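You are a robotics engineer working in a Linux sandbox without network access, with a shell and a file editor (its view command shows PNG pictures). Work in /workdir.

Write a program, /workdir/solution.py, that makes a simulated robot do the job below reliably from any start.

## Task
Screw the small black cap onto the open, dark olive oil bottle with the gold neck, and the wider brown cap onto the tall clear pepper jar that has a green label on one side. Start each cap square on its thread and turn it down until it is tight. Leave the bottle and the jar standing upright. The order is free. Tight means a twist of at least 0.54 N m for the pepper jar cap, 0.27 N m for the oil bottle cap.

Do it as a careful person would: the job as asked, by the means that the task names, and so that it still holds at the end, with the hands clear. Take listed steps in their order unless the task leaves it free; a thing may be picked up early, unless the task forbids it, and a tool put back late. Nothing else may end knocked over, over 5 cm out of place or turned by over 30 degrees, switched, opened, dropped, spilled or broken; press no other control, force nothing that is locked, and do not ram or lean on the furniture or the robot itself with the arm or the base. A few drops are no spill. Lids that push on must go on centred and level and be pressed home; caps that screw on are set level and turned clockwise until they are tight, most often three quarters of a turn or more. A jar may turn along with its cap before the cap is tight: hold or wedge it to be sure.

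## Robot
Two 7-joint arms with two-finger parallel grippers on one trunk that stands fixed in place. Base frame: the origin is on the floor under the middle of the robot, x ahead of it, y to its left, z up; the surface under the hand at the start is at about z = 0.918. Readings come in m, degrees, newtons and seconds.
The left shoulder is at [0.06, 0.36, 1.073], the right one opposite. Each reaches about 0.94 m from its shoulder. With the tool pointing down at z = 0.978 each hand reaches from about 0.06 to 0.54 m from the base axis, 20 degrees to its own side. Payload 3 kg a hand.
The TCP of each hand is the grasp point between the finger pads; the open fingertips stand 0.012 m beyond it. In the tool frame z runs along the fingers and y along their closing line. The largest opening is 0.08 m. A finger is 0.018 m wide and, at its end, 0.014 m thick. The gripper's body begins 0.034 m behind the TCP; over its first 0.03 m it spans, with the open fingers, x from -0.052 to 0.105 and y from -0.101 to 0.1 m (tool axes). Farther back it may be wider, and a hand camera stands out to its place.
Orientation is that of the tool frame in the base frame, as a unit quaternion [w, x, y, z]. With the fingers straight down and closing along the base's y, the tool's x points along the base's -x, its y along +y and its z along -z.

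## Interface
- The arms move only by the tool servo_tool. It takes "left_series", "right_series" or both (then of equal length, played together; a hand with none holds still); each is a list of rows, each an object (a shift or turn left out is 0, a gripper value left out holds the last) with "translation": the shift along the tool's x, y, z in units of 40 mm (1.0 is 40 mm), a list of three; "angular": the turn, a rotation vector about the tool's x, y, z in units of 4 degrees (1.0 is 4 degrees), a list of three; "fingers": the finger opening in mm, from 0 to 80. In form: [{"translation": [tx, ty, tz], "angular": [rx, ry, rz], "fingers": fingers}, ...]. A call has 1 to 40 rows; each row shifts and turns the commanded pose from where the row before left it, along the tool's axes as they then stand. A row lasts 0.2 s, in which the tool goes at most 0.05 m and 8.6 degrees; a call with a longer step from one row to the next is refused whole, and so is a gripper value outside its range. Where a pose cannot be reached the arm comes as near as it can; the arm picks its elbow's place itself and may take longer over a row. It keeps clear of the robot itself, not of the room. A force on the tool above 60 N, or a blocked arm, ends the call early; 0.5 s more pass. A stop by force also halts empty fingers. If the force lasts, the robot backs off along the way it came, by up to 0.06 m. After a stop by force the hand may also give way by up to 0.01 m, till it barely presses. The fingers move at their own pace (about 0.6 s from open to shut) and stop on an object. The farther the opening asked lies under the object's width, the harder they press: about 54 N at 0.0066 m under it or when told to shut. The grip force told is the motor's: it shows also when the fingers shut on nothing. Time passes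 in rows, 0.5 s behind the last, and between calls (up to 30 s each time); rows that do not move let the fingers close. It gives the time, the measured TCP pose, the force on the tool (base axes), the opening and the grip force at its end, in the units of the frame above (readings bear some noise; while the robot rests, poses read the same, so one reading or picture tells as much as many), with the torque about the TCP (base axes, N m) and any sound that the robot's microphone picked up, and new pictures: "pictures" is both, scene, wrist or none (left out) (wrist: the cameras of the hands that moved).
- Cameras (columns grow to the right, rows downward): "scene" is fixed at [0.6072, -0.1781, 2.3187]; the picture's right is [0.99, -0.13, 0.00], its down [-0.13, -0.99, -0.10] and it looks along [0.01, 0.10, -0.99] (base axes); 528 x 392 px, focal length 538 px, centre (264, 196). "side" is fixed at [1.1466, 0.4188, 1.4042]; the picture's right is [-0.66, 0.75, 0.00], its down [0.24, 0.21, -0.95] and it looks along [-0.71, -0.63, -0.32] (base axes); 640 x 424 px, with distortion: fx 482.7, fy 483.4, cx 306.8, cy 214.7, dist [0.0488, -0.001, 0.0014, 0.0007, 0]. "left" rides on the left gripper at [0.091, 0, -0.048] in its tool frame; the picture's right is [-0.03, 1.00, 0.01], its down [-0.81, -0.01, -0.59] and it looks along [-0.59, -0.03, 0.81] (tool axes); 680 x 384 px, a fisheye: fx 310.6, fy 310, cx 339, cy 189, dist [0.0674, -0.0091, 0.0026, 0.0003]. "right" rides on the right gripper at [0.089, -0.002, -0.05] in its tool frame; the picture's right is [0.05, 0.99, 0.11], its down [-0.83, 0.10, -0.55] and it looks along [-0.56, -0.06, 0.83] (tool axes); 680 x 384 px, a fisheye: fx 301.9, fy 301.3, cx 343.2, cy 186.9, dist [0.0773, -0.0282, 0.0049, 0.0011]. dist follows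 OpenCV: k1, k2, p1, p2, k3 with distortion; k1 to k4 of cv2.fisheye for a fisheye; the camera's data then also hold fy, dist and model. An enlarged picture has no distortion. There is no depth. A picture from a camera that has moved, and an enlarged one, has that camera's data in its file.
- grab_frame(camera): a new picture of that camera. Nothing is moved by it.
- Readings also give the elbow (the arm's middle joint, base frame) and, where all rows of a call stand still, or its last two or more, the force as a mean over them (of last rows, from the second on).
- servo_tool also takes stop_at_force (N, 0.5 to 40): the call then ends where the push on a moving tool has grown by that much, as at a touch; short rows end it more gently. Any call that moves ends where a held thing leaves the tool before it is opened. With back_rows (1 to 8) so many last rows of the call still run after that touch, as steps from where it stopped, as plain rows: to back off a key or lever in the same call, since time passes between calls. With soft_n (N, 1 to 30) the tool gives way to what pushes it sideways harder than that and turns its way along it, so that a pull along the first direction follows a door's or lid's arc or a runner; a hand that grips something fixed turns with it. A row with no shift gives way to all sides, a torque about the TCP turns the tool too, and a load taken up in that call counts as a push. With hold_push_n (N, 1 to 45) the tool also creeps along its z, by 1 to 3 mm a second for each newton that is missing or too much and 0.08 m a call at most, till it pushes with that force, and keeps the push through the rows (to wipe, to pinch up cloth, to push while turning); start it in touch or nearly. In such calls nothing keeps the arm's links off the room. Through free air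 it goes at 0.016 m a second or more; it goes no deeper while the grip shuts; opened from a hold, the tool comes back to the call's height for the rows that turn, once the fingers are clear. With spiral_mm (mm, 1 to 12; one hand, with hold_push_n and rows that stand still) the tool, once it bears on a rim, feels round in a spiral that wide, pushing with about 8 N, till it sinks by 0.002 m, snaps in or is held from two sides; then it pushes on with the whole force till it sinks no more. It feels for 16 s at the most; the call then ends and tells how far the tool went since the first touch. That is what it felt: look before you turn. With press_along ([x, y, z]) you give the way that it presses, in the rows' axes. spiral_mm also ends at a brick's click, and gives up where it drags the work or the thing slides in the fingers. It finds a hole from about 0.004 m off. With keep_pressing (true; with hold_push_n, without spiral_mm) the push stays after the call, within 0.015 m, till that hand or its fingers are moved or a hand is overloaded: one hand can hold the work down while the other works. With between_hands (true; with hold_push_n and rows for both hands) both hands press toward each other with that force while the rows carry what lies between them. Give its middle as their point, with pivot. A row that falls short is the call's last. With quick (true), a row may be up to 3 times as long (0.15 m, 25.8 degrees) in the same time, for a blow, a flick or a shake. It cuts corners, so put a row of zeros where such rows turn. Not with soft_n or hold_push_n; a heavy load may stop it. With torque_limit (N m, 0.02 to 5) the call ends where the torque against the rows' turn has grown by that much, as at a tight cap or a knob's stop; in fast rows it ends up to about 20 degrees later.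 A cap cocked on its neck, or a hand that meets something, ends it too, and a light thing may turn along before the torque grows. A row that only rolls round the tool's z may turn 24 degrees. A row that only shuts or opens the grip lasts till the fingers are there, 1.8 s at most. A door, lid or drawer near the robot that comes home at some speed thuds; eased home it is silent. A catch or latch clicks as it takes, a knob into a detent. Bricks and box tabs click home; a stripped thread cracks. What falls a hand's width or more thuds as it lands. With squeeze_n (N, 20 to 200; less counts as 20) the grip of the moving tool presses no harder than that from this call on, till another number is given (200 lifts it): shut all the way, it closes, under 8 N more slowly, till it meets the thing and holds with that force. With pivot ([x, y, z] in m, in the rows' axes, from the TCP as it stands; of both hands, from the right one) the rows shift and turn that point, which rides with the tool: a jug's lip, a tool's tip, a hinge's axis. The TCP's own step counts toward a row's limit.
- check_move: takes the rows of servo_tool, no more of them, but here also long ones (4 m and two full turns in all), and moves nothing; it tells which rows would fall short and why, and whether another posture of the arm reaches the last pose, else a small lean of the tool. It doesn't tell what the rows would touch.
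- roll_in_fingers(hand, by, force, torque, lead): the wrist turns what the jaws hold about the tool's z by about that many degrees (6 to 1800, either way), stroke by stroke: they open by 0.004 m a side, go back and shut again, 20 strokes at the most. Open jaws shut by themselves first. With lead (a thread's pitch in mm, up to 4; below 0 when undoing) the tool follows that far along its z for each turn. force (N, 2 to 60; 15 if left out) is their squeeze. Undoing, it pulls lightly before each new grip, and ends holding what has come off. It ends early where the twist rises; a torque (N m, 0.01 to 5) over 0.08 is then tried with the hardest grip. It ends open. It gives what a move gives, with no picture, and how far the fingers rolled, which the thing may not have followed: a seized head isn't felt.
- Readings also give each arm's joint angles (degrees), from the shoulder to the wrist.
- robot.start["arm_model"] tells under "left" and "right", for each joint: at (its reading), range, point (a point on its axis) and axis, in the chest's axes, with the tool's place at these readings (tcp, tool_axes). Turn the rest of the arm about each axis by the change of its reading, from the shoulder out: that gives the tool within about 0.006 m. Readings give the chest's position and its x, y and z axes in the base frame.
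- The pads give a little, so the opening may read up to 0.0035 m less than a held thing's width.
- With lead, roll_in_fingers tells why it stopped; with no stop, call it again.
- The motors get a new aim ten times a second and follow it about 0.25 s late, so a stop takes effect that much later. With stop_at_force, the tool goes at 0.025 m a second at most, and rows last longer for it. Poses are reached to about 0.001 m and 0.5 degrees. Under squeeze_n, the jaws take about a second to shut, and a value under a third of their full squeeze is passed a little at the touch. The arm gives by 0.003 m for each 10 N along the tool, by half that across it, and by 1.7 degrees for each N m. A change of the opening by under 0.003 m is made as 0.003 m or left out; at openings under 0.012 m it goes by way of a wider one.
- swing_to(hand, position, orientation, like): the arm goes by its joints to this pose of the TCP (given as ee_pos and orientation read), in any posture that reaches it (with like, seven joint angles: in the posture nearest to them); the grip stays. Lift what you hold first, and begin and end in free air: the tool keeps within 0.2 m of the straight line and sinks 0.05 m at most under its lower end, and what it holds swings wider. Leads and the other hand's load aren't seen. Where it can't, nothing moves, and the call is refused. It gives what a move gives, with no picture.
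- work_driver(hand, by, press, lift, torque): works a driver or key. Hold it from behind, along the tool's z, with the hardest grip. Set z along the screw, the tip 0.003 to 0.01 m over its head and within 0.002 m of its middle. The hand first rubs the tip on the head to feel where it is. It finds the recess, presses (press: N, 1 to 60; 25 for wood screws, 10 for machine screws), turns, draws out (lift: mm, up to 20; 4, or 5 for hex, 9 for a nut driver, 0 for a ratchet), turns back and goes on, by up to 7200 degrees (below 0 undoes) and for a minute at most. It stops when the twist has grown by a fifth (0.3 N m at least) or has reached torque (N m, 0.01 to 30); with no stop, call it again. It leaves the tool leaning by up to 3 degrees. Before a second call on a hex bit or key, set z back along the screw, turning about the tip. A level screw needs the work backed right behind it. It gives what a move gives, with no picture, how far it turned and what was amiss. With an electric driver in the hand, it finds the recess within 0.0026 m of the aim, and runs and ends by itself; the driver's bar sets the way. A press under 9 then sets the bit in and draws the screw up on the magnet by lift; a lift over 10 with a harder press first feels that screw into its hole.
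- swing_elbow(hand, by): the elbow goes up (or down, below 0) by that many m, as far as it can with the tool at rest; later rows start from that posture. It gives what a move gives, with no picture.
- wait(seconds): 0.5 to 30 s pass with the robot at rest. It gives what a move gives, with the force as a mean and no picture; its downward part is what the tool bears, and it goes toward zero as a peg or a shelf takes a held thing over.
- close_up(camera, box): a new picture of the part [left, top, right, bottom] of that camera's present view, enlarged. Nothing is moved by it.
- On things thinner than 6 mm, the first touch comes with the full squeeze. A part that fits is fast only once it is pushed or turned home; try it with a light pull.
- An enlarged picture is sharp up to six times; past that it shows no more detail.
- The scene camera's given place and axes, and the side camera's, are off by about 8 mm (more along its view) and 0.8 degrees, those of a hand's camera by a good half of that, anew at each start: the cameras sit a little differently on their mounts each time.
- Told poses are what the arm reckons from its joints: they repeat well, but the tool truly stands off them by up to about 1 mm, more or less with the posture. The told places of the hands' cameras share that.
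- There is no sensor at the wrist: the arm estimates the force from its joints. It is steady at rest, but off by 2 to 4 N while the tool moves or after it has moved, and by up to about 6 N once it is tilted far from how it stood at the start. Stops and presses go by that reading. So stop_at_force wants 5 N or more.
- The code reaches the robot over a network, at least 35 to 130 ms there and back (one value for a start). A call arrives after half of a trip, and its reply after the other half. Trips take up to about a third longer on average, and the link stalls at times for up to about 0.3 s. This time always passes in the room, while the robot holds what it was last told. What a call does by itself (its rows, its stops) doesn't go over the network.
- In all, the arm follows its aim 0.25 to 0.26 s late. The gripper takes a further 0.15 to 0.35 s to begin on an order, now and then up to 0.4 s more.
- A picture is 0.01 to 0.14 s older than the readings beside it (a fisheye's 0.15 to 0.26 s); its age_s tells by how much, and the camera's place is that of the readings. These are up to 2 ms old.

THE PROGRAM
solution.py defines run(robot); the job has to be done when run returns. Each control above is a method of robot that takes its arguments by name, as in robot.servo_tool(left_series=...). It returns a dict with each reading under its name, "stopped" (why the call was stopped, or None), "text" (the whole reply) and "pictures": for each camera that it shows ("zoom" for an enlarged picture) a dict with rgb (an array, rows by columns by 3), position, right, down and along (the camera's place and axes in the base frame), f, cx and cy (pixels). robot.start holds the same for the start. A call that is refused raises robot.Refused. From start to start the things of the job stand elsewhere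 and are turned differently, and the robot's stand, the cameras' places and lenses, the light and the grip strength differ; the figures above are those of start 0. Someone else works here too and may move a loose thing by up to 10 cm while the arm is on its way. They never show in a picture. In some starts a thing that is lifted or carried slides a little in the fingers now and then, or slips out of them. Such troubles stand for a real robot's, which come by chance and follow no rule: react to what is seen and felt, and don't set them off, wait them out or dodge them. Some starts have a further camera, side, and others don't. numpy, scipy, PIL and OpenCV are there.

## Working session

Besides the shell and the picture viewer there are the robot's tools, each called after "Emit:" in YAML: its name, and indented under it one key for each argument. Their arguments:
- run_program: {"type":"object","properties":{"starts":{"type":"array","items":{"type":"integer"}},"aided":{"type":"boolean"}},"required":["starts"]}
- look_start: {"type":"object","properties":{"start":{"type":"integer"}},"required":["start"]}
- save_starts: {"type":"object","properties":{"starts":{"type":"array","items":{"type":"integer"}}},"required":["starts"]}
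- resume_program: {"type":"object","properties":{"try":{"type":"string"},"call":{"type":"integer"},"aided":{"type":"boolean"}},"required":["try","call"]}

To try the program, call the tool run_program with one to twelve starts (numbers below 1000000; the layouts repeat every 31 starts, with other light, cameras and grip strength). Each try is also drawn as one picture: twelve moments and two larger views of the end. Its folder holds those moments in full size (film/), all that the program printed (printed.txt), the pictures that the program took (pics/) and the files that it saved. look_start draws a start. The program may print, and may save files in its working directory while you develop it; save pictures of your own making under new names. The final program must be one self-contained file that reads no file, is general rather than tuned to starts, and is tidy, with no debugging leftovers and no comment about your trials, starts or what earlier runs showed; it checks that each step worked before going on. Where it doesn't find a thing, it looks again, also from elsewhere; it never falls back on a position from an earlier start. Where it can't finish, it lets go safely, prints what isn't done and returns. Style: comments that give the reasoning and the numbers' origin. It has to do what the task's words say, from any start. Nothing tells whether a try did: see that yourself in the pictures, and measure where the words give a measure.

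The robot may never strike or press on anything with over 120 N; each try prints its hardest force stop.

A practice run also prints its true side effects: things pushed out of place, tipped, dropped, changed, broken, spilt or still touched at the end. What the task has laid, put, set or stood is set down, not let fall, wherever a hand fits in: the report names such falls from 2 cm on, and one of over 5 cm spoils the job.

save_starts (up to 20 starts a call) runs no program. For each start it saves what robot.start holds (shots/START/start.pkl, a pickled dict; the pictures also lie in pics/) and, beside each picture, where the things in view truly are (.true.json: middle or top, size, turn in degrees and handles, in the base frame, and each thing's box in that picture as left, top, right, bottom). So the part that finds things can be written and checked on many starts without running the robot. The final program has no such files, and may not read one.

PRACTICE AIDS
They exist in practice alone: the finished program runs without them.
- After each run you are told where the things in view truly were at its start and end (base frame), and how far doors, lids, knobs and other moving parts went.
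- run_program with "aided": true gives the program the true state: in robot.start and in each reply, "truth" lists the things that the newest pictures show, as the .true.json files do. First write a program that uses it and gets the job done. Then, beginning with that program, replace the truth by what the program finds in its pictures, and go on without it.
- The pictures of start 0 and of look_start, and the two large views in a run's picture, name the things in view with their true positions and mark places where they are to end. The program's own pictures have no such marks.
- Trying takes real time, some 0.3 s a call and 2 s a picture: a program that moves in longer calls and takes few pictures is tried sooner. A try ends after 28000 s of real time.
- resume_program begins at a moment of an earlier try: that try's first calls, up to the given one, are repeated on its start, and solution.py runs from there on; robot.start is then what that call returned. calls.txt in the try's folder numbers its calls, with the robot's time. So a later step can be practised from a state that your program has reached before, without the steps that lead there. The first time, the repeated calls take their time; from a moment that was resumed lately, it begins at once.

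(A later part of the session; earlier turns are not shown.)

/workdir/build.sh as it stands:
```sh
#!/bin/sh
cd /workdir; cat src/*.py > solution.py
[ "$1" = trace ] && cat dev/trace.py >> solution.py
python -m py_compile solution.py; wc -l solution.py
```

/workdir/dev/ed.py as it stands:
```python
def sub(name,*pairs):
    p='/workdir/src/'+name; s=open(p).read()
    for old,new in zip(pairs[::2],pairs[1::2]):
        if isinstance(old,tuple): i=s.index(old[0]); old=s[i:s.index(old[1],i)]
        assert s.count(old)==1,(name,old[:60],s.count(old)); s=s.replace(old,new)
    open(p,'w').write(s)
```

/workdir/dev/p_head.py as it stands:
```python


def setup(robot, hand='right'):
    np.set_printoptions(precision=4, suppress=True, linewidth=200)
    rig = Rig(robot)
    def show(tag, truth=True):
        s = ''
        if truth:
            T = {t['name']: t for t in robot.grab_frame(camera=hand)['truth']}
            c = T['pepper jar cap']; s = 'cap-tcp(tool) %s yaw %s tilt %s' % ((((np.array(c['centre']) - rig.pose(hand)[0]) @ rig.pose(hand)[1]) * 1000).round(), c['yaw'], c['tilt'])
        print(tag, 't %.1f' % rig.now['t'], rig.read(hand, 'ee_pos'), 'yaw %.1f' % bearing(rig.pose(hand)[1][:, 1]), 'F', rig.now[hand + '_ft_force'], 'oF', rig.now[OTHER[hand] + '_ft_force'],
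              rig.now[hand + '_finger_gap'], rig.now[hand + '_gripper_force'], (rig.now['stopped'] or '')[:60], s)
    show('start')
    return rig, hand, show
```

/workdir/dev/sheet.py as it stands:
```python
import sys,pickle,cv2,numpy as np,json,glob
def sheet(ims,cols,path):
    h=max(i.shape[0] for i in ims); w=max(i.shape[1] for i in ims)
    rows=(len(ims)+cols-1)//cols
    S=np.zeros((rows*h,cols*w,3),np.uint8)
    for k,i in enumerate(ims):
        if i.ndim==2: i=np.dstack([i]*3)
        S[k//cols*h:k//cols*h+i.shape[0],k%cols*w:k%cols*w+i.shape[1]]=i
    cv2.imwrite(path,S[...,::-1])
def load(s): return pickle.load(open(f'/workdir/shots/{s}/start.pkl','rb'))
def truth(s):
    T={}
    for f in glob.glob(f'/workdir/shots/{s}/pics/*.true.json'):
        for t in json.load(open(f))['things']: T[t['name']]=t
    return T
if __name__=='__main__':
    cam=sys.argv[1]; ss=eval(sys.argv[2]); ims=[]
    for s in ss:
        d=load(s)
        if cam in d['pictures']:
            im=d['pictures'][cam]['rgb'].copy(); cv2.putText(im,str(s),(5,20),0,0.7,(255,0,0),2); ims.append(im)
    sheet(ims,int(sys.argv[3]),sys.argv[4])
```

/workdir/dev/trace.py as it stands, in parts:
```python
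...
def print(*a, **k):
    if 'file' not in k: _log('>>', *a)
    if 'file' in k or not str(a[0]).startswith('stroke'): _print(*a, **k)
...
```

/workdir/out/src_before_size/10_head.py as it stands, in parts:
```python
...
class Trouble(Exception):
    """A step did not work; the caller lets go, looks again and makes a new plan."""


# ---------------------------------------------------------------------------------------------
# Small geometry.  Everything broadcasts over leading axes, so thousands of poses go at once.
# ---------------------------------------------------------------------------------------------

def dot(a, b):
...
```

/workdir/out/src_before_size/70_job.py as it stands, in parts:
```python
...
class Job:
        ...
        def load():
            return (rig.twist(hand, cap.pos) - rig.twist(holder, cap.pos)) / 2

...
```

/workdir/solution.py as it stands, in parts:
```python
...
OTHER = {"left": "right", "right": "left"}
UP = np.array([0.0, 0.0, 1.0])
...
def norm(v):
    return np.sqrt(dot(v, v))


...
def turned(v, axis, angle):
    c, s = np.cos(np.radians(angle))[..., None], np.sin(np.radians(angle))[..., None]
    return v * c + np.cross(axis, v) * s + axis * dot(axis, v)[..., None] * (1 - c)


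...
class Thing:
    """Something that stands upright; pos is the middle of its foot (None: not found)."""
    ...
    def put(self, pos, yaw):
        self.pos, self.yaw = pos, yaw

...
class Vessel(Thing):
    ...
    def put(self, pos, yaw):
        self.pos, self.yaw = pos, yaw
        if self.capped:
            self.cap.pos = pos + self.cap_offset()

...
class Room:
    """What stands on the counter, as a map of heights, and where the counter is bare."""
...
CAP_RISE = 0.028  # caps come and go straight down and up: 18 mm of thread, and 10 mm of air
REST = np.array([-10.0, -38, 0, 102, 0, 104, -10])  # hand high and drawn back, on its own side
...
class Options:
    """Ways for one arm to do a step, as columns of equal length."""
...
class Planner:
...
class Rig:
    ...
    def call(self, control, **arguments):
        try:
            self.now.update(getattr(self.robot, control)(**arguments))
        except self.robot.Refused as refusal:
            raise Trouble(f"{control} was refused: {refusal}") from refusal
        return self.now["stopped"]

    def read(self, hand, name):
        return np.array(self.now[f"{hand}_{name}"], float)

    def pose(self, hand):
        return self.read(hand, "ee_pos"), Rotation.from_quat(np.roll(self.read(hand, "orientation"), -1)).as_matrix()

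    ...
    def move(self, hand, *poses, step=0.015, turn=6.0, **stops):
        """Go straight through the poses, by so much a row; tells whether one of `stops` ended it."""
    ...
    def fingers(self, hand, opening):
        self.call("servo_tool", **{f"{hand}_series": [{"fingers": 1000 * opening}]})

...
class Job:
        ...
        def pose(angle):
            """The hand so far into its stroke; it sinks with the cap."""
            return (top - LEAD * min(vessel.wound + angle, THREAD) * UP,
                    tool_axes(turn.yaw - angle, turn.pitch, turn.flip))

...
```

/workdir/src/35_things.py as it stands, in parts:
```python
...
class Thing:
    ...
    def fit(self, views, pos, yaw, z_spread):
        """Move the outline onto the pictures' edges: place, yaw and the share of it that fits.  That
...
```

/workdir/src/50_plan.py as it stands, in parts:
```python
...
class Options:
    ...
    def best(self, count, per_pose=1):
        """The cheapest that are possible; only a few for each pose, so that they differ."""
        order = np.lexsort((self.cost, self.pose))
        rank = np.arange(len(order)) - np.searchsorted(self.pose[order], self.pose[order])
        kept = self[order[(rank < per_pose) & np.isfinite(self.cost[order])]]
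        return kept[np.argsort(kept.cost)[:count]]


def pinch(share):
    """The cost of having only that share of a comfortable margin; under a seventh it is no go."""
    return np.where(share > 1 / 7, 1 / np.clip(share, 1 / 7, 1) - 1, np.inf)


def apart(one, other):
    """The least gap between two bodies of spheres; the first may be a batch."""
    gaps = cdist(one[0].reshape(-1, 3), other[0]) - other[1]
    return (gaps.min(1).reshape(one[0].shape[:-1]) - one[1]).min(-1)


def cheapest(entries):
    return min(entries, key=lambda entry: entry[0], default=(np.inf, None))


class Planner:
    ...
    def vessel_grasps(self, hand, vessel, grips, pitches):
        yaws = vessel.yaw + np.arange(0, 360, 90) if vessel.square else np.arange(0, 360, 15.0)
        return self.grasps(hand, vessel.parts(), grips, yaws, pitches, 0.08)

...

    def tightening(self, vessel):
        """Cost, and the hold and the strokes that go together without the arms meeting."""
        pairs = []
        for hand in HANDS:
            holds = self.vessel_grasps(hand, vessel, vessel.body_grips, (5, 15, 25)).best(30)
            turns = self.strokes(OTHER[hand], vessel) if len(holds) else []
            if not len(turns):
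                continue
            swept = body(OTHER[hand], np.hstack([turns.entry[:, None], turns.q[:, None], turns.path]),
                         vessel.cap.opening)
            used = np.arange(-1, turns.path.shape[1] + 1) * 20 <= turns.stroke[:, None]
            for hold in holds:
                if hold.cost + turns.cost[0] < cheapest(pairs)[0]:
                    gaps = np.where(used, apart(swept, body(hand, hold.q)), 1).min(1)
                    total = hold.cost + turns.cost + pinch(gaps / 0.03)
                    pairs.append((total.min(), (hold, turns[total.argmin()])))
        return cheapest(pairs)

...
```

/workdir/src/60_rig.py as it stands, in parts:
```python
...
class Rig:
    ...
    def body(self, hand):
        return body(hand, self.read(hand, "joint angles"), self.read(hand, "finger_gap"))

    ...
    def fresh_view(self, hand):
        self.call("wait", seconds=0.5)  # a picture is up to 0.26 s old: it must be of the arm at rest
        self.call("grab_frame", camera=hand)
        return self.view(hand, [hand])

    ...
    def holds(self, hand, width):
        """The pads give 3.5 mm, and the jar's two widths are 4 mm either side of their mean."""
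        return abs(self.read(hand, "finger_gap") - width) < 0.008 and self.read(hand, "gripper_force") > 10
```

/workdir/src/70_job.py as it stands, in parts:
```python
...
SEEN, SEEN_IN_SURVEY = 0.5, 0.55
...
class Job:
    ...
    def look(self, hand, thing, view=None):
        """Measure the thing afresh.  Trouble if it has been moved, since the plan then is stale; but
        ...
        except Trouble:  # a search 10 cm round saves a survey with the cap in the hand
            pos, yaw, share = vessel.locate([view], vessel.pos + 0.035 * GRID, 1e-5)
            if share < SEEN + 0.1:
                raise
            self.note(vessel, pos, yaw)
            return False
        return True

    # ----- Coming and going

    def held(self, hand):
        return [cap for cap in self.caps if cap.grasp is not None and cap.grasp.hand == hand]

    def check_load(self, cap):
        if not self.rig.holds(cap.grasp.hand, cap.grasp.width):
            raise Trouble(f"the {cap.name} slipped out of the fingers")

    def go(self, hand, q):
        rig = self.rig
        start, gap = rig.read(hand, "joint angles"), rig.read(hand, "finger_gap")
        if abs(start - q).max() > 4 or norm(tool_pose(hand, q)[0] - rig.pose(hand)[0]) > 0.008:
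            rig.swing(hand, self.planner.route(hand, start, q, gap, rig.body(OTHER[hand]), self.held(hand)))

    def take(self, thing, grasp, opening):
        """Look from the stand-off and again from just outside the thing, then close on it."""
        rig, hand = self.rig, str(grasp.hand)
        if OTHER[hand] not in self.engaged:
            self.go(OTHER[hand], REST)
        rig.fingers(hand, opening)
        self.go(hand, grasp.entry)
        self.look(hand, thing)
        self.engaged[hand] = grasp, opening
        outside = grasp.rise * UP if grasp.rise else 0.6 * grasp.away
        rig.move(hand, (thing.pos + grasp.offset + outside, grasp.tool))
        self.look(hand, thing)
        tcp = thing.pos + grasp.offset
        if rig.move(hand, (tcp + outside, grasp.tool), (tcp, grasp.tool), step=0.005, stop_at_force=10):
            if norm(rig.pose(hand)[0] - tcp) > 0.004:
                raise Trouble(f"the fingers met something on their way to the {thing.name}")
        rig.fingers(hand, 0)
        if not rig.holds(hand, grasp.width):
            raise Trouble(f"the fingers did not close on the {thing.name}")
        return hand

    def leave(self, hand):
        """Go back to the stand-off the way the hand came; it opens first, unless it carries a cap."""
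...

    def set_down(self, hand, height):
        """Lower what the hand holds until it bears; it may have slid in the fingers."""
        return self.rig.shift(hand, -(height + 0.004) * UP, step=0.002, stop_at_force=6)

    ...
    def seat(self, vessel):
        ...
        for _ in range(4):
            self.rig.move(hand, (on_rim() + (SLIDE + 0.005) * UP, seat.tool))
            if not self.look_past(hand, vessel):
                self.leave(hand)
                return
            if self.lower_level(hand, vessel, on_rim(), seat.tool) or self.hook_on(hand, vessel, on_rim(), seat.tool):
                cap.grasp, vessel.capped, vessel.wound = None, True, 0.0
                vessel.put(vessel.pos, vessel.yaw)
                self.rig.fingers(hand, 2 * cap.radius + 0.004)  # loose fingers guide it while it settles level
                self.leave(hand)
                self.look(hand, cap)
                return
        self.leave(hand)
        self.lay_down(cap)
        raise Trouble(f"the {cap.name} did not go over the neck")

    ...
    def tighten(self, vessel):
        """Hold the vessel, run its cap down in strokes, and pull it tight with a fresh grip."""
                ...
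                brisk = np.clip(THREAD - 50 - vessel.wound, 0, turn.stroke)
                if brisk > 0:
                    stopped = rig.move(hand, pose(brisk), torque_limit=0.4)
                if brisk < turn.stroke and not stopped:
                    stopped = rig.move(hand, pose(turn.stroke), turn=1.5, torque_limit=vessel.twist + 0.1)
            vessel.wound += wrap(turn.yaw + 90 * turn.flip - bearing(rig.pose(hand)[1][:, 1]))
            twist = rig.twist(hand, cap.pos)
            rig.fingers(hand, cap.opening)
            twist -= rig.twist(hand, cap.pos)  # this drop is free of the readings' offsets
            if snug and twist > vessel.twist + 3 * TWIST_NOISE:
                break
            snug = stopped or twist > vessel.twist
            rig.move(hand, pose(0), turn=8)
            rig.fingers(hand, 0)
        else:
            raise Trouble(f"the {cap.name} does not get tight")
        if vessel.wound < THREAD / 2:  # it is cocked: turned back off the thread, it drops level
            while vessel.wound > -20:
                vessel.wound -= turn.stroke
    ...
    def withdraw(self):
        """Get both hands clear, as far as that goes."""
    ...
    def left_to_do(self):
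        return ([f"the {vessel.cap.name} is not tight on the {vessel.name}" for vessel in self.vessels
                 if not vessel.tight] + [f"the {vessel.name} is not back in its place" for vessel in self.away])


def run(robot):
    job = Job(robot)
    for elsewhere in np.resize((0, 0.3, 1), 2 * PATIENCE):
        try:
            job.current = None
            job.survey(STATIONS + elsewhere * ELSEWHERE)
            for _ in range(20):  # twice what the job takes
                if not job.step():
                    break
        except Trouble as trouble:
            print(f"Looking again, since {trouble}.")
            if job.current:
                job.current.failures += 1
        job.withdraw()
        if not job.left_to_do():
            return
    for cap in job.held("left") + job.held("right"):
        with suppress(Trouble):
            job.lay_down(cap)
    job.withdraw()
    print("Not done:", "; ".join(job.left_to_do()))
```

Emit:
resume_program:
  try: "040_start352"
  call: 186
  aided: true

```text
start 352: the program ran to its end; ended at 349 s after 19 calls; force stops 0; side effects: pepper jar is still touched; picture: runs/059_start352/film.png
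truly, at the start (base frame, m): olive oil bottle middle [0.585, -0.133, 1.042], turned -47.0 degrees; pepper jar middle [0.672, -0.027, 1.019], turned 13.0 degrees; vinegar bottle cap middle [0.72, -0.203, 1.181], turned -161.0 degrees; paper towel roll middle [0.696, -0.437, 1.09], turned -101.0 degrees; paper bag middle [0.732, -0.197, 1.053]; vinegar bottle middle [0.72, -0.202, 1.054], turned -161.0 degrees
truly, at the end (base frame, m): olive oil bottle middle [0.587, -0.134, 1.042], turned -48.0 degrees; pepper jar middle [0.671, -0.027, 1.019], turned 12.0 degrees; pepper jar cap middle [0.672, -0.029, 1.11], turned 22.0 degrees; oil bottle cap middle [0.587, -0.134, 1.157], turned -13.0 degrees; paper bag middle [0.732, -0.197, 1.053]; vinegar bottle cap middle [0.721, -0.203, 1.181], turned -161.0 degrees; vinegar bottle middle [0.72, -0.202, 1.054], turned -161.0 degrees; squash end middle [1.019, -0.126, 0.97], turned -171.0 degrees; paper towel roll middle [0.696, -0.437, 1.09], turned -101.0 degrees; squash half middle [1.091, -0.043, 0.994], turned -123.0 degrees; paper towel stand middle [0.696, -0.436, 1.089], turned -71.0 degrees; squash end middle [1.082, -0.148, 0.971], turned -133.0 degrees
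start t 335.3 [ 0.672  -0.0272  1.1131] yaw 60.2 F [0.2, 0.7, 0.0] oF [-1.8, 2.0, 2.6] 0.0608 43.1  cap-tcp(tool) [0. 0. 4.] yaw 22.0 tilt 0
open t 336.5 [ 0.673  -0.0251  1.1132] yaw 60.2 F [5.4, 7.3, 0.0] oF [-6.1, -4.0, 4.7] 0.0788 0.0  cap-tcp(tool) [ 0. -9.  3.] yaw 22.0 tilt 1
5.0 t 337.7 [ 0.6718 -0.0269  1.1108] yaw 60.2 F [6.7, 8.1, -5.1] oF [-7.7, -4.8, 8.4] 0.0787 0.1  cap-tcp(tool) [ 1. -9.  0.] yaw 22.0 tilt 1
-5.0 t 339.3 [ 0.6716 -0.0278  1.1153] yaw 60.2 F [5.9, 7.7, -1.6] oF [-8.3, -5.2, 7.6] 0.0787 0.1  cap-tcp(tool) [ 0. -9.  5.] yaw 22.0 tilt 2
0 t 340.4 [ 0.6726 -0.0263  1.1135] yaw 60.1 F [6.0, 8.1, -0.9] oF [-7.7, -4.3, 6.4] 0.0787 0.0  cap-tcp(tool) [  1. -10.   3.] yaw 22.0 tilt 2
7.0 t 341.9 [ 0.6718 -0.0274  1.1105] yaw 60.4 F [7.2, 7.7, -6.6] oF [-5.6, -3.8, 7.6] 0.0787 0.1  cap-tcp(tool) [ 0. -8. -1.] yaw 22.0 tilt 1
-7.0 t 343.6 [ 0.6714 -0.0284  1.1164] yaw 60.2 F [5.1, 5.7, 0.3] oF [-6.7, -4.2, 5.0] 0.0788 0.0  cap-tcp(tool) [  1. -10.   5.] yaw 22.0 tilt 3
0 t 344.8 [ 0.6727 -0.0263  1.1142] yaw 60.0 F [5.8, 6.3, 3.0] oF [-6.1, -3.6, 3.2] 0.0787 0.1  cap-tcp(tool) [ 0. -9.  4.] yaw 22.0 tilt 2
9.0 t 346.8 [ 0.6717 -0.0281  1.1082] yaw 60.3 F [6.2, 5.2, -4.7] oF [-6.4, -3.1, 5.9] 0.0788 0.0  cap-tcp(tool) [ 0. -7. -2.] yaw 22.0 tilt 2
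-9.0 t 348.8 [ 0.6714 -0.0286  1.1164] yaw 60.1 F [-0.6, 0.9, 0.9] oF [0.4, 3.9, 5.3] 0.0798 0.1  cap-tcp(tool) [-1. -1.  6.] yaw 22.0 tilt 1
```

```bash
cd /workdir && cat > dev/p_x.py <<'E'
def run(robot):
    rig, hand, show = setup(robot)
    tcp, tool = rig.pose(hand)
    def free(): return norm((rig.read(hand, 'ft_force') - rig.read(OTHER[hand], 'ft_force'))[:2]) < 9
    def cycle(tag, close):
        close(); gap = rig.now['right_finger_gap']; f = rig.now['right_gripper_force']; rig.fingers(hand, .08)
        out = '%s:%.1f/%.0f' % (tag, gap * 1000, f)
        for lean in (5., 7., 9., 11., 13.):
            if free(): break
            out += ' STUCK'
            rig.move(hand, *[(tcp, turned(tool.T, tool[:, 0], a).T) for a in (lean, -lean, 0.)], turn=3)
        print(out, end='  ')
    for k in range(5): cycle('soft', lambda: rig.call('servo_tool', right_series=[{'fingers': 0}, {}, {}], squeeze_n=20))
    rig.call('servo_tool', right_series=[{}], squeeze_n=200)
    for k in range(5): cycle('two', lambda: (rig.fingers(hand, .064), rig.fingers(hand, 0)))
    for k in range(5): cycle('plain', lambda: rig.fingers(hand, 0))
    show('end')
E
cat src/*.py dev/p_head.py dev/p_x.py > solution.py
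```

```text
(no output)
```

Emit:
resume_program:
  try: "040_start352"
  call: 185
  aided: true

```text
start 352: the program ran to its end; ended at 392 s after 39 calls; force stops 0; side effects: pepper jar is still touched; picture: runs/060_start352/film.png
truly, at the start (base frame, m): olive oil bottle middle [0.585, -0.133, 1.042], turned -47.0 degrees; pepper jar middle [0.672, -0.027, 1.019], turned 13.0 degrees; vinegar bottle cap middle [0.72, -0.203, 1.181], turned -161.0 degrees; paper towel roll middle [0.696, -0.437, 1.09], turned -101.0 degrees; paper bag middle [0.732, -0.197, 1.053]; vinegar bottle middle [0.72, -0.202, 1.054], turned -161.0 degrees
truly, at the end (base frame, m): olive oil bottle middle [0.587, -0.134, 1.042], turned -48.0 degrees; pepper jar middle [0.671, -0.028, 1.019], turned 12.0 degrees; pepper jar cap middle [0.671, -0.028, 1.109], turned 21.0 degrees; oil bottle cap middle [0.587, -0.134, 1.157], turned -13.0 degrees; paper bag middle [0.732, -0.197, 1.053]; vinegar bottle cap middle [0.721, -0.203, 1.181], turned -161.0 degrees; vinegar bottle middle [0.72, -0.202, 1.054], turned -161.0 degrees; squash end middle [1.019, -0.126, 0.97], turned -171.0 degrees; paper towel roll middle [0.696, -0.437, 1.09], turned -101.0 degrees; squash half middle [1.091, -0.043, 0.994], turned -123.0 degrees; paper towel stand middle [0.696, -0.436, 1.089], turned -71.0 degrees; squash end middle [1.082, -0.148, 0.971], turned -133.0 degrees
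start t 333.6 [ 0.6719 -0.0272  1.1133] yaw 60.2 F [0.3, 0.6, 0.1] oF [-1.8, 2.4, 2.7] 0.08 0.1  cap-tcp(tool) [0. 0. 4.] yaw 22.0 tilt 0
soft:60.8/18 STUCK  soft:61.0/17  soft:61.0/17  soft:61.0/17  soft:61.0/17  two:61.0/43  two:61.0/43  two:61.0/43  two:61.0/43  two:61.0/43  plain:61.0/43  plain:61.0/43  plain:61.0/43  plain:61.0/43  plain:61.0/43  end t 391.9 [ 0.6716 -0.0263  1.1142] yaw 60.1 F [-0.8, 1.0, 1.1] oF [-0.2, 1.7, 3.2] 0.08 0.0  cap-tcp(tool) [-0. -2.  5.] yaw 21.0 tilt 0
```

```bash
cd /workdir && python - <<'E'
exec(open('dev/ed.py').read())
sub('10_head.py', '''makes a new plan."""

''', '''makes a new plan."""


class Caught(Exception):
    """A finger does not come off a cap, so the arms have to stay where they are."""

''')
sub('50_plan.py', '''    def tightening(self, vessel):
''', '''    def holds(self, hand, vessel):
        return self.vessel_grasps(hand, vessel, vessel.body_grips, (5, 15, 25)).best(30)

    def steadying(self, hand, vessel, other):
        """Cost, and the hold that keeps clear of the other arm as it stands."""
        return cheapest((hold.cost + pinch(apart(body(hand, hold.q), other) / 0.03), hold)
                        for hold in self.holds(hand, vessel))

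    def tightening(self, vessel):
''', '''            holds = self.vessel_grasps(hand, vessel, vessel.body_grips, (5, 15, 25)).best(30)
''', '''            holds = self.holds(hand, vessel)
''')
sub('70_job.py', '''    # ----- Coming and going
''', '''    def clings(self, hand, cap):
        """Whether the cap has gone aside with one of the open fingers instead of staying between them."""
        view, (tcp, tool) = self.rig.fresh_view(hand), self.rig.pose(hand)
        middle, aside = np.r_[tcp[:2], cap.pos[2]], cap.opening / 2 - cap.radius
        fits = [cap.fit([view], middle + side * aside * tool[:, 1], 0, 0.002) for side in (0, 1, -1)]
        pos, _, share = max(fits, key=lambda fit: fit[2])
        return share > max(SEEN, fits[0][2]) - 0.01 and abs((pos - middle) @ tool[:, 1]) > 0.6 * aside

    # ----- Coming and going
''', '''    def set_down(self, hand, height):
''', '''    def get_free(self, hand, vessel):
        """A pad can stay caught on a cap's ribbed wall, and would carry the vessel off.  Rocking the
        hand ever further, while the other one holds the vessel, peels it off."""
        rig, leans = self.rig, [5, 7, 9, 9, 11, 11, 13, 13]
        tcp, tool = rig.pose(hand)
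        while self.clings(hand, vessel.cap):
            if OTHER[hand] not in self.engaged:
                cost, hold = self.planner.steadying(OTHER[hand], vessel, rig.body(hand))
                rig.fingers(hand, 0)  # that stands the vessel straight again
                if cost < np.inf:
                    self.take(vessel, hold, 0.08)
                    rig.fingers(hand, vessel.cap.opening)
            if not leans or OTHER[hand] not in self.engaged:
                raise Caught(f"the {hand} hand is caught on the {vessel.cap.name}")
            rocked = [(tcp, turned(tool.T, tool[:, 0], lean).T) for lean in leans.pop(0) * np.array([1.0, -1, 0])]
            if rig.move(hand, *rocked, turn=3, stop_at_force=25):
                rig.move(hand, (tcp, tool))

    def set_down(self, hand, height):
''', '''                self.rig.fingers(hand, 2 * cap.radius + 0.004)  # loose fingers guide it while it settles level
                self.leave(hand)
''', '''                self.rig.fingers(hand, 2 * cap.radius + 0.004)  # loose fingers guide it while it settles level
                self.rig.fingers(hand, cap.opening)
                self.get_free(hand, vessel)
                for engaged in list(self.engaged):
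                    self.leave(engaged)
''', '''# this drop is free of the readings' offsets
''', '''# this drop is free of the readings' offsets
            self.get_free(hand, vessel)
''', '''                    rig.fingers(hand, opening)
            vessel.wound = 0.0
''', '''                    rig.fingers(hand, opening)
                self.get_free(hand, vessel)
            vessel.wound = 0.0
''', '''        job.withdraw()
        if not job.left_to_do():
''', '''        except Caught as caught:
            print("Not done:", "; ".join(job.left_to_do() + [str(caught)]))
            return
        job.withdraw()
        if not job.left_to_do():
''')
E
./build.sh && cat dev/lib.py | head -60; ls runs/041_start352/*.pkl
```

```text
1755 solution.py
import glob,pickle,json,sys,time
for f in sorted(glob.glob('/workdir/src/*.py')): exec(compile(open(f).read(),f,'exec'))
sys.path.insert(0,'/workdir/dev')
from sheet import sheet,truth
np.set_printoptions(precision=4,suppress=True,linewidth=200)
STARTS=[0,1,2,3,4,5,6,7,8,9,10,11,12,14,17,18,19,20,21,22,24,25,27,29]
def survey(s):
    d=pickle.load(open(glob.glob(f'/workdir/runs/01[45]_start{s}/survey.pkl')[0],'rb')); V=[]
    for r in d:
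        sp=[body(h,np.array(r[h+'_joint angles'])) for h in HANDS]
        for h in HANDS:
            v=View(r['pictures'][h],h,(np.array(r[h+'_ee_pos']),Rotation.from_quat(np.roll(r[h+'_orientation'],-1)).as_matrix())); v.hide(np.vstack([c for c,_ in sp]),np.concatenate([x for _,x in sp])+0.003); V.append(v)
    return V
def calibrated(s):
    V=survey(s); M=pickle.load(open('/workdir/out/mounts.pkl','rb'))[s]
    for v in V: v.remount(M[v.hand])
    return V
NAMES = {'oil bottle': 'olive oil bottle', 'pepper jar': 'pepper jar', 'black cap': 'oil bottle cap', 'brown cap': 'pepper jar cap'}
def unpack(p,mount):
    im=cv2.imdecode(p['png'],-1); v=View(dict(p['picture'],rgb=im[...,:3]),p['hand'],p.get('pose')); v.free[:]=im[...,3]/255; v.remount(mount); return v
def make(name): 
    b,j=Bottle(),Jar(); return {t.name:t for t in (b,j,b.cap,j.cap)}[name]
def fits(run):
    F=pickle.load(open(f'/workdir/runs/{run}/fits.pkl','rb'))
    for f in F: f['v']=unpack(f['view'],f['mount']); f['run']=run
    return F
def overlay(v,items,k=2):
    im=cv2.resize(v.rgb,None,fx=k,fy=k,interpolation=cv2.INTER_CUBIC)
    m=cv2.resize(v.free,None,fx=k,fy=k)>0.5; im[m^(cv2.erode(m.astype(np.uint8),np.ones((3,3)))>0)]=(0,0,255)
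    for t,pos,yaw,col in items:
        for p in v.project(t.in_view(v,pos,yaw)[0]): cv2.circle(im,(int((p[0]+.5)*k),int((p[1]+.5)*k)),1,col,-1)
    return im
def tpos(t): return np.r_[t['centre'][:2],t['foot_top_z'][0]]
def surveys(run):
    out=[]
    for f in sorted(glob.glob(f'/workdir/runs/{run}/survey*.pkl'),key=lambda f:int(f.split('survey')[1][:-4])):
        d=pickle.load(open(f,'rb')); out.append(([unpack(p,d['mounts'][p['hand']]) for p in d['views']],d['mounts']))
    return out
def orbit(s):
    V,M=surveys(f'020_start{s}')[0]; O=pickle.load(open(f'/workdir/runs/020_start{s}/orbit.pkl','rb'))
    for o in O: o['v']=unpack(o['view'],M[o['view']['hand']])
    return V,M,O

def fill_poses(V,O):
    "older saves lack the hand's pose: derive it from the camera's told pose"
    for h in HANDS:
        own=[o for o in O if o['v'].hand==h]
        t=np.mean([(o['pose'][0]-o['v'].told[0])@o['v'].told[1] for o in own],0); R=Rotation.from_matrix([o['v'].told[1].T@o['pose'][1] for o in own]).mean().as_matrix()
        for v in V+[o['v'] for o in own]:
            if v.hand==h: v.hand_pose=(v.told[0]+v.told[1]@t,v.told[1]@R)
def orbits():
    R=pickle.load(open('/workdir/out/orbit_mounts.pkl','rb'))
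    for s in (2,0,9):
        V,M,O=orbit(s); fill_poses(V,O); N=[o['v'] for o in O]
        for v in V+N: v.remount(R[s][v.hand])
        T={}
        for o in O: T.update(o['truth'])
        yield s,V,N,T

def room_of(run,k=0):
runs/041_start352/fits.pkl
runs/041_start352/room142.pkl
runs/041_start352/room16.pkl
runs/041_start352/survey142.pkl
runs/041_start352/survey16.pkl
```

```bash
cd /workdir && python - <<'E'
exec(open('dev/ed.py').read())
sub('70_job.py', '''        pos, _, share = max(fits, key=lambda fit: fit[2])
        return share > max(SEEN, fits[0][2]) - 0.01 and abs((pos - middle) @ tool[:, 1]) > 0.6 * aside
''', '''        pos, _, share = fits[np.argmax(np.add([fit[2] for fit in fits], (0.1, 0, 0)))]  # if in doubt, it has stayed
        return share > SEEN and abs((pos - middle) @ tool[:, 1]) > 0.6 * aside
''')
E
sed -n '/^def room_of/,/^def /p' dev/lib.py | head -30; grep mounts runs/041_start352/log.txt | head -1
```

```text
def room_of(run,k=0):
    "rebuild a planner from a run's saved room"
    f=f'/workdir/out/rooms/{run}.pkl' if '.' in run else sorted(glob.glob(f'/workdir/runs/{run}/room*.pkl'),key=lambda f:int(f.split('room')[1][:-4]))[k]
    heights,bare,counter,places=pickle.load(open(f,'rb')); b,j=Bottle(),Jar(); T=[b,j,b.cap,j.cap]
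    for t,(p,y) in zip(T,places): t.put(p,y); t.home=(p,y)
    r=Room.__new__(Room); r.counter,r.things,r.heights,r.bare=counter,T,heights,bare; r.cells=Room.CELLS+counter*UP
    levels=np.arange(62)*.01
    r.gaps=ndimage.distance_transform_edt((levels>heights[...,None]+.005)|(heights==0)[...,None],.01)
    return Planner(r),T

def survey_k(run,k):
  49 mounts {'left': array([ 0.0004,  0.0051, -0.0117,  0.0008,  0.0003,  0.0013]), 'right': array([-0.0002, -0.0003, -0.0049, -0.0089,  0.0018, -0.0091])}
```

```bash
cd /workdir && grep -n "if in doubt, it has stayed" src/70_job.py; python - <<'E'
import pickle,zlib,base64,numpy as np
h,b,c,_=pickle.load(open('runs/041_start352/room16.pkl','rb'))
s=base64.b64encode(zlib.compress(np.int16(h*1000).tobytes())).decode()
open('dev/p_free.py','w').write(f'''
import zlib, base64
_H = np.frombuffer(zlib.decompress(base64.b64decode("{s}")), np.int16).reshape({h.shape}) / 1000
_fit = Thing.fit
def _fit2(self, views, pos, yaw, z):
    r = _fit(self, views, pos, yaw, z); print('  fit', self.name, r[0].round(4), '%.2f' % r[2]); return r
Thing.fit = _fit2
def run(robot):
    rig, hand, show = setup(robot)
    job = Job(robot); job.rig = rig; array = np.array
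    rig.mounts = {{'left': array([ 0.0004,  0.0051, -0.0117,  0.0008,  0.0003,  0.0013]), 'right': array([-0.0002, -0.0003, -0.0049, -0.0089,  0.0018, -0.0091])}}
    b, j = job.vessels; b.capped = j.capped = b.tight = True
    b.put(array([.587, -.134, .92]), 0.); j.put(array([.672, -.027, .92]), 13.); j.home = j.pos, j.yaw; b.home = b.pos, b.yaw
    r = Room.__new__(Room); r.counter, r.things, r.heights = .92, [b, j, b.cap, j.cap], _H; r.cells = Room.CELLS + .92 * UP
    r.gaps = ndimage.distance_transform_edt((np.arange(62) * .01 > _H[..., None] + .005) | (_H == 0)[..., None], .01)
    job.planner = Planner(r)
    job.engaged = {{'right': (Options(rise=CAP_RISE), .08), 'left': (Options(rise=0.), .08)}}
    if ALONE:
        job.leave('left'); job.go('left', REST); show('alone')
    rig.fingers(hand, .0664); rig.fingers(hand, .08); show('open')
    job.get_free(hand, j); show('freed')
    for engaged in list(job.engaged): job.leave(engaged)
    job.look(hand, j.cap)
    j.wound = 200.
    job.tighten(j); job.withdraw()
''')
E
(cat src/*.py dev/p_head.py dev/p_free.py; echo "ALONE = True") > solution.py
```

```text
130:        pos, _, share = fits[np.argmax(np.add([fit[2] for fit in fits], (0.1, 0, 0)))]  # if in doubt, it has stayed
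```

Emit:
resume_program:
  try: "040_start352"
  call: 186
  aided: true

```text
start 352: the program ran to its end; ended at 475 s after 101 calls; force stops 0; side effects: none; picture: runs/061_start352/film.png
truly, at the start (base frame, m): olive oil bottle middle [0.585, -0.133, 1.042], turned -47.0 degrees; pepper jar middle [0.672, -0.027, 1.019], turned 13.0 degrees; vinegar bottle cap middle [0.72, -0.203, 1.181], turned -161.0 degrees; paper towel roll middle [0.696, -0.437, 1.09], turned -101.0 degrees; paper bag middle [0.732, -0.197, 1.053]; vinegar bottle middle [0.72, -0.202, 1.054], turned -161.0 degrees
truly, at the end (base frame, m): olive oil bottle middle [0.587, -0.134, 1.042], turned -48.0 degrees; pepper jar middle [0.671, -0.022, 1.019], turned 11.0 degrees; oil bottle cap middle [0.587, -0.134, 1.157], turned -13.0 degrees
start t 335.3 [ 0.672  -0.0272  1.1131] yaw 60.2 F [0.2, 0.7, 0.0] oF [-1.8, 2.0, 2.6] 0.0608 43.1  cap-tcp(tool) [0. 0. 4.] yaw 22.0 tilt 0
alone t 345.6 [ 0.6718 -0.0271  1.1131] yaw 60.2 F [-0.7, 0.2, 0.2] oF [0.0, -1.1, -1.0] 0.0606 41.9  cap-tcp(tool) [ 1. -0.  4.] yaw 22.0 tilt 0
open t 348.2 [ 0.6719 -0.0271  1.1131] yaw 60.2 F [-0.5, 0.4, -0.2] oF [-0.1, -1.3, -0.8] 0.0794 0.0  cap-tcp(tool) [ 0. -9.  2.] yaw 22.0 tilt 3
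  fit brown cap [ 0.6657 -0.0295  1.1007] 0.28
  fit brown cap [ 0.6774 -0.0201  1.1011] 0.15
  fit brown cap [ 0.6658 -0.0345  1.1   ] 0.62
  fit pepper jar [ 0.6715 -0.0281  0.9193] 0.72
  fit pepper jar [ 0.6714 -0.0267  0.9194] 0.69
  fit brown cap [ 0.6713 -0.0255  1.0997] 0.21
  fit brown cap [ 0.6745 -0.0185  1.1019] 0.20
  fit brown cap [ 0.6668 -0.0345  1.0987] 0.80
  fit brown cap [ 0.6693 -0.0269  1.1002] 0.28
  fit brown cap [ 0.6725 -0.0142  1.1028] 0.24
  fit brown cap [ 0.6668 -0.0343  1.0992] 0.73
  fit brown cap [ 0.664  -0.0251  1.1023] 0.28
  fit brown cap [ 0.6726 -0.0143  1.1027] 0.19
  fit brown cap [ 0.6661 -0.0339  1.1001] 0.62
  fit brown cap [ 0.6673 -0.0255  1.1024] 0.27
  fit brown cap [ 0.6723 -0.0141  1.1027] 0.19
  fit brown cap [ 0.6659 -0.0338  1.0999] 0.64
  fit brown cap [ 0.6711 -0.0288  1.0988] 0.76
  fit brown cap [ 0.6711 -0.0288  1.0988] 0.76
  fit brown cap [ 0.6606 -0.0357  1.101 ] 0.18
freed t 390.7 [ 0.6718 -0.0294  1.1132] yaw 60.0 F [-0.7, 1.0, -0.2] oF [0.6, 1.5, 6.5] 0.0796 0.2  cap-tcp(tool) [ 1. -0.  3.] yaw 23.0 tilt 2
  fit brown cap [ 0.6712 -0.022   1.0971] 0.80
  fit pepper jar [ 0.6716 -0.0232  0.9191] 0.78
  fit pepper jar [ 0.6713 -0.0225  0.9192] 0.78
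  fit brown cap [ 0.6715 -0.0218  1.0971] 0.80
  fit brown cap [ 0.6716 -0.0218  1.0975] 0.75
  fit brown cap [ 0.6712 -0.0218  1.0975] 0.81
  fit brown cap [ 0.6712 -0.0218  1.0975] 0.81
  fit brown cap [ 0.6712 -0.0219  1.0975] 0.81
  fit brown cap [ 0.6708 -0.0212  1.0973] 0.79
  fit brown cap [ 0.6708 -0.0212  1.0973] 0.77
  fit brown cap [ 0.6648 -0.0241  1.0992] 0.22
  fit brown cap [ 0.6705 -0.0216  1.0973] 0.75
  fit brown cap [ 0.6705 -0.0216  1.0973] 0.75
  fit brown cap [ 0.6705 -0.0216  1.0973] 0.72
The brown cap is tight on the pepper jar: 1.11 N m after 272 degrees.
  fit pepper jar [ 0.6705 -0.0219  0.9198] 0.81
```

```bash
cd /workdir && ./build.sh && for s in 146 207 533; do echo $s; ls runs/040_start$s/pics/*.png | xargs -n1 basename | sed 's/.png//' | awk -F_ '{a[$1]=a[$1] substr($2,1,1)} END{for(k in a) print k a[k]}' | sort | tr '\n' ' '; echo; done
```

```text
1755 solution.py
146
000lrss 005lr 007lr 008lr 010lr 011lr 013lr 014lr 016lr 017lr 019lr 020lr 022lr 034l 037l 046l 050l 059lr 060lr 062lr 063lr 064lr 066lr 067lr 068lr 070lr 071lr 072lr 074lr 080l 083l 094l 103r 106r 115l 118l 156l 167l 170l 182l 190l 193l 200l 203l 213l 222lr 223lr 224lr 225lr 226lr 227lr 229lr 230lr 231lr 232lr 233lr 234lr 243l 246l 255r 258r 297r 306l 310l 322l 
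207
000lrss 005lr 007lr 008lr 010lr 011lr 013lr 014lr 016lr 017lr 019lr 020lr 022lr 033l 037l 048l 059r 063r 072r 076r 084r 096r 103r 107r 116l 119l 136lr 138lr 139lr 140lr 141lr 143lr 144lr 145lr 146lr 148lr 149lr 150lr 159r 162r 171l 174l 210l 220l 223l 233l 238l 242l 252l 258l 261l 269l 272l 281l 291r 294r 302l 305l 342l 350l 353l 362l 
533
000lrss 005lr 007lr 008lr 010lr 011lr 013lr 014lr 016lr 017lr 019lr 020lr 022lr 031l 034l 043l 047l 055l 068l 074l 078l 086r 090r 125r 133l 142lr 143lr 145lr 146lr 147lr 148lr 150lr 151lr 152lr 153lr 154lr 156lr 165l 168l 178l 181l 191l 198l 201l 210r 213r 260r 
```

```bash
cd /workdir && python - <<'E'
from PIL import Image, ImageDraw
n=[(146,'046_left'),(146,'050_left'),(146,'203_left'),(146,'213_left'),(207,'116_left'),(207,'119_left'),(533,'125_right'),(533,'133_left')]
im=Image.new('RGB',(1360,1536))
for i,(s,k) in enumerate(n):
    a=Image.open(f'runs/040_start{s}/pics/{k}.png').convert('RGB'); ImageDraw.Draw(a).text((5,5),f'{s} {k}',fill=(255,255,0)); im.paste(a,(680*(i%2),384*(i//2)))
im.save('/tmp/m.png')
E
```

```text
(no output)
```

View /tmp/m.png

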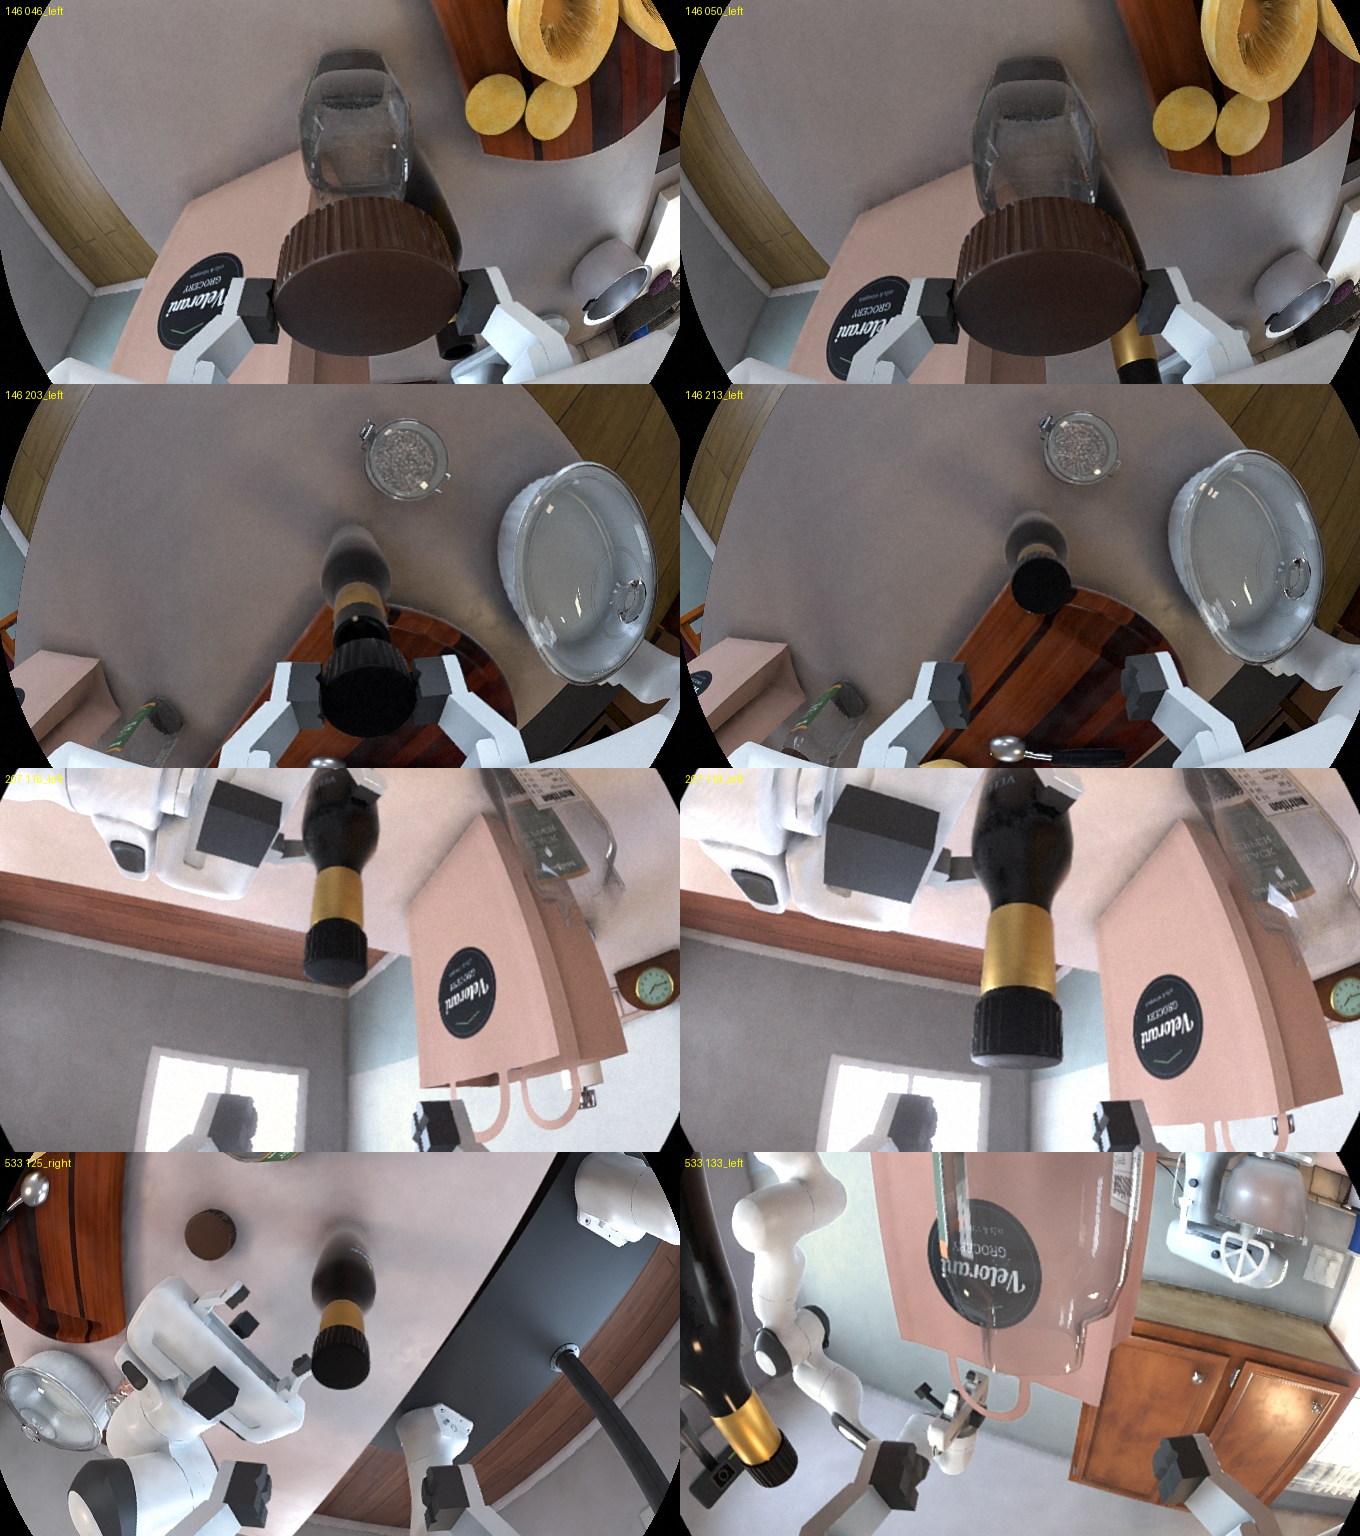

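```bash
cd /workdir && ./build.sh && awk 'length>120' solution.py | wc -l; grep -n "truth\|pickle\|open(\|ALONE" solution.py; cp solution.py /tmp/final_v2.py
```

```text
1755 solution.py
0
```

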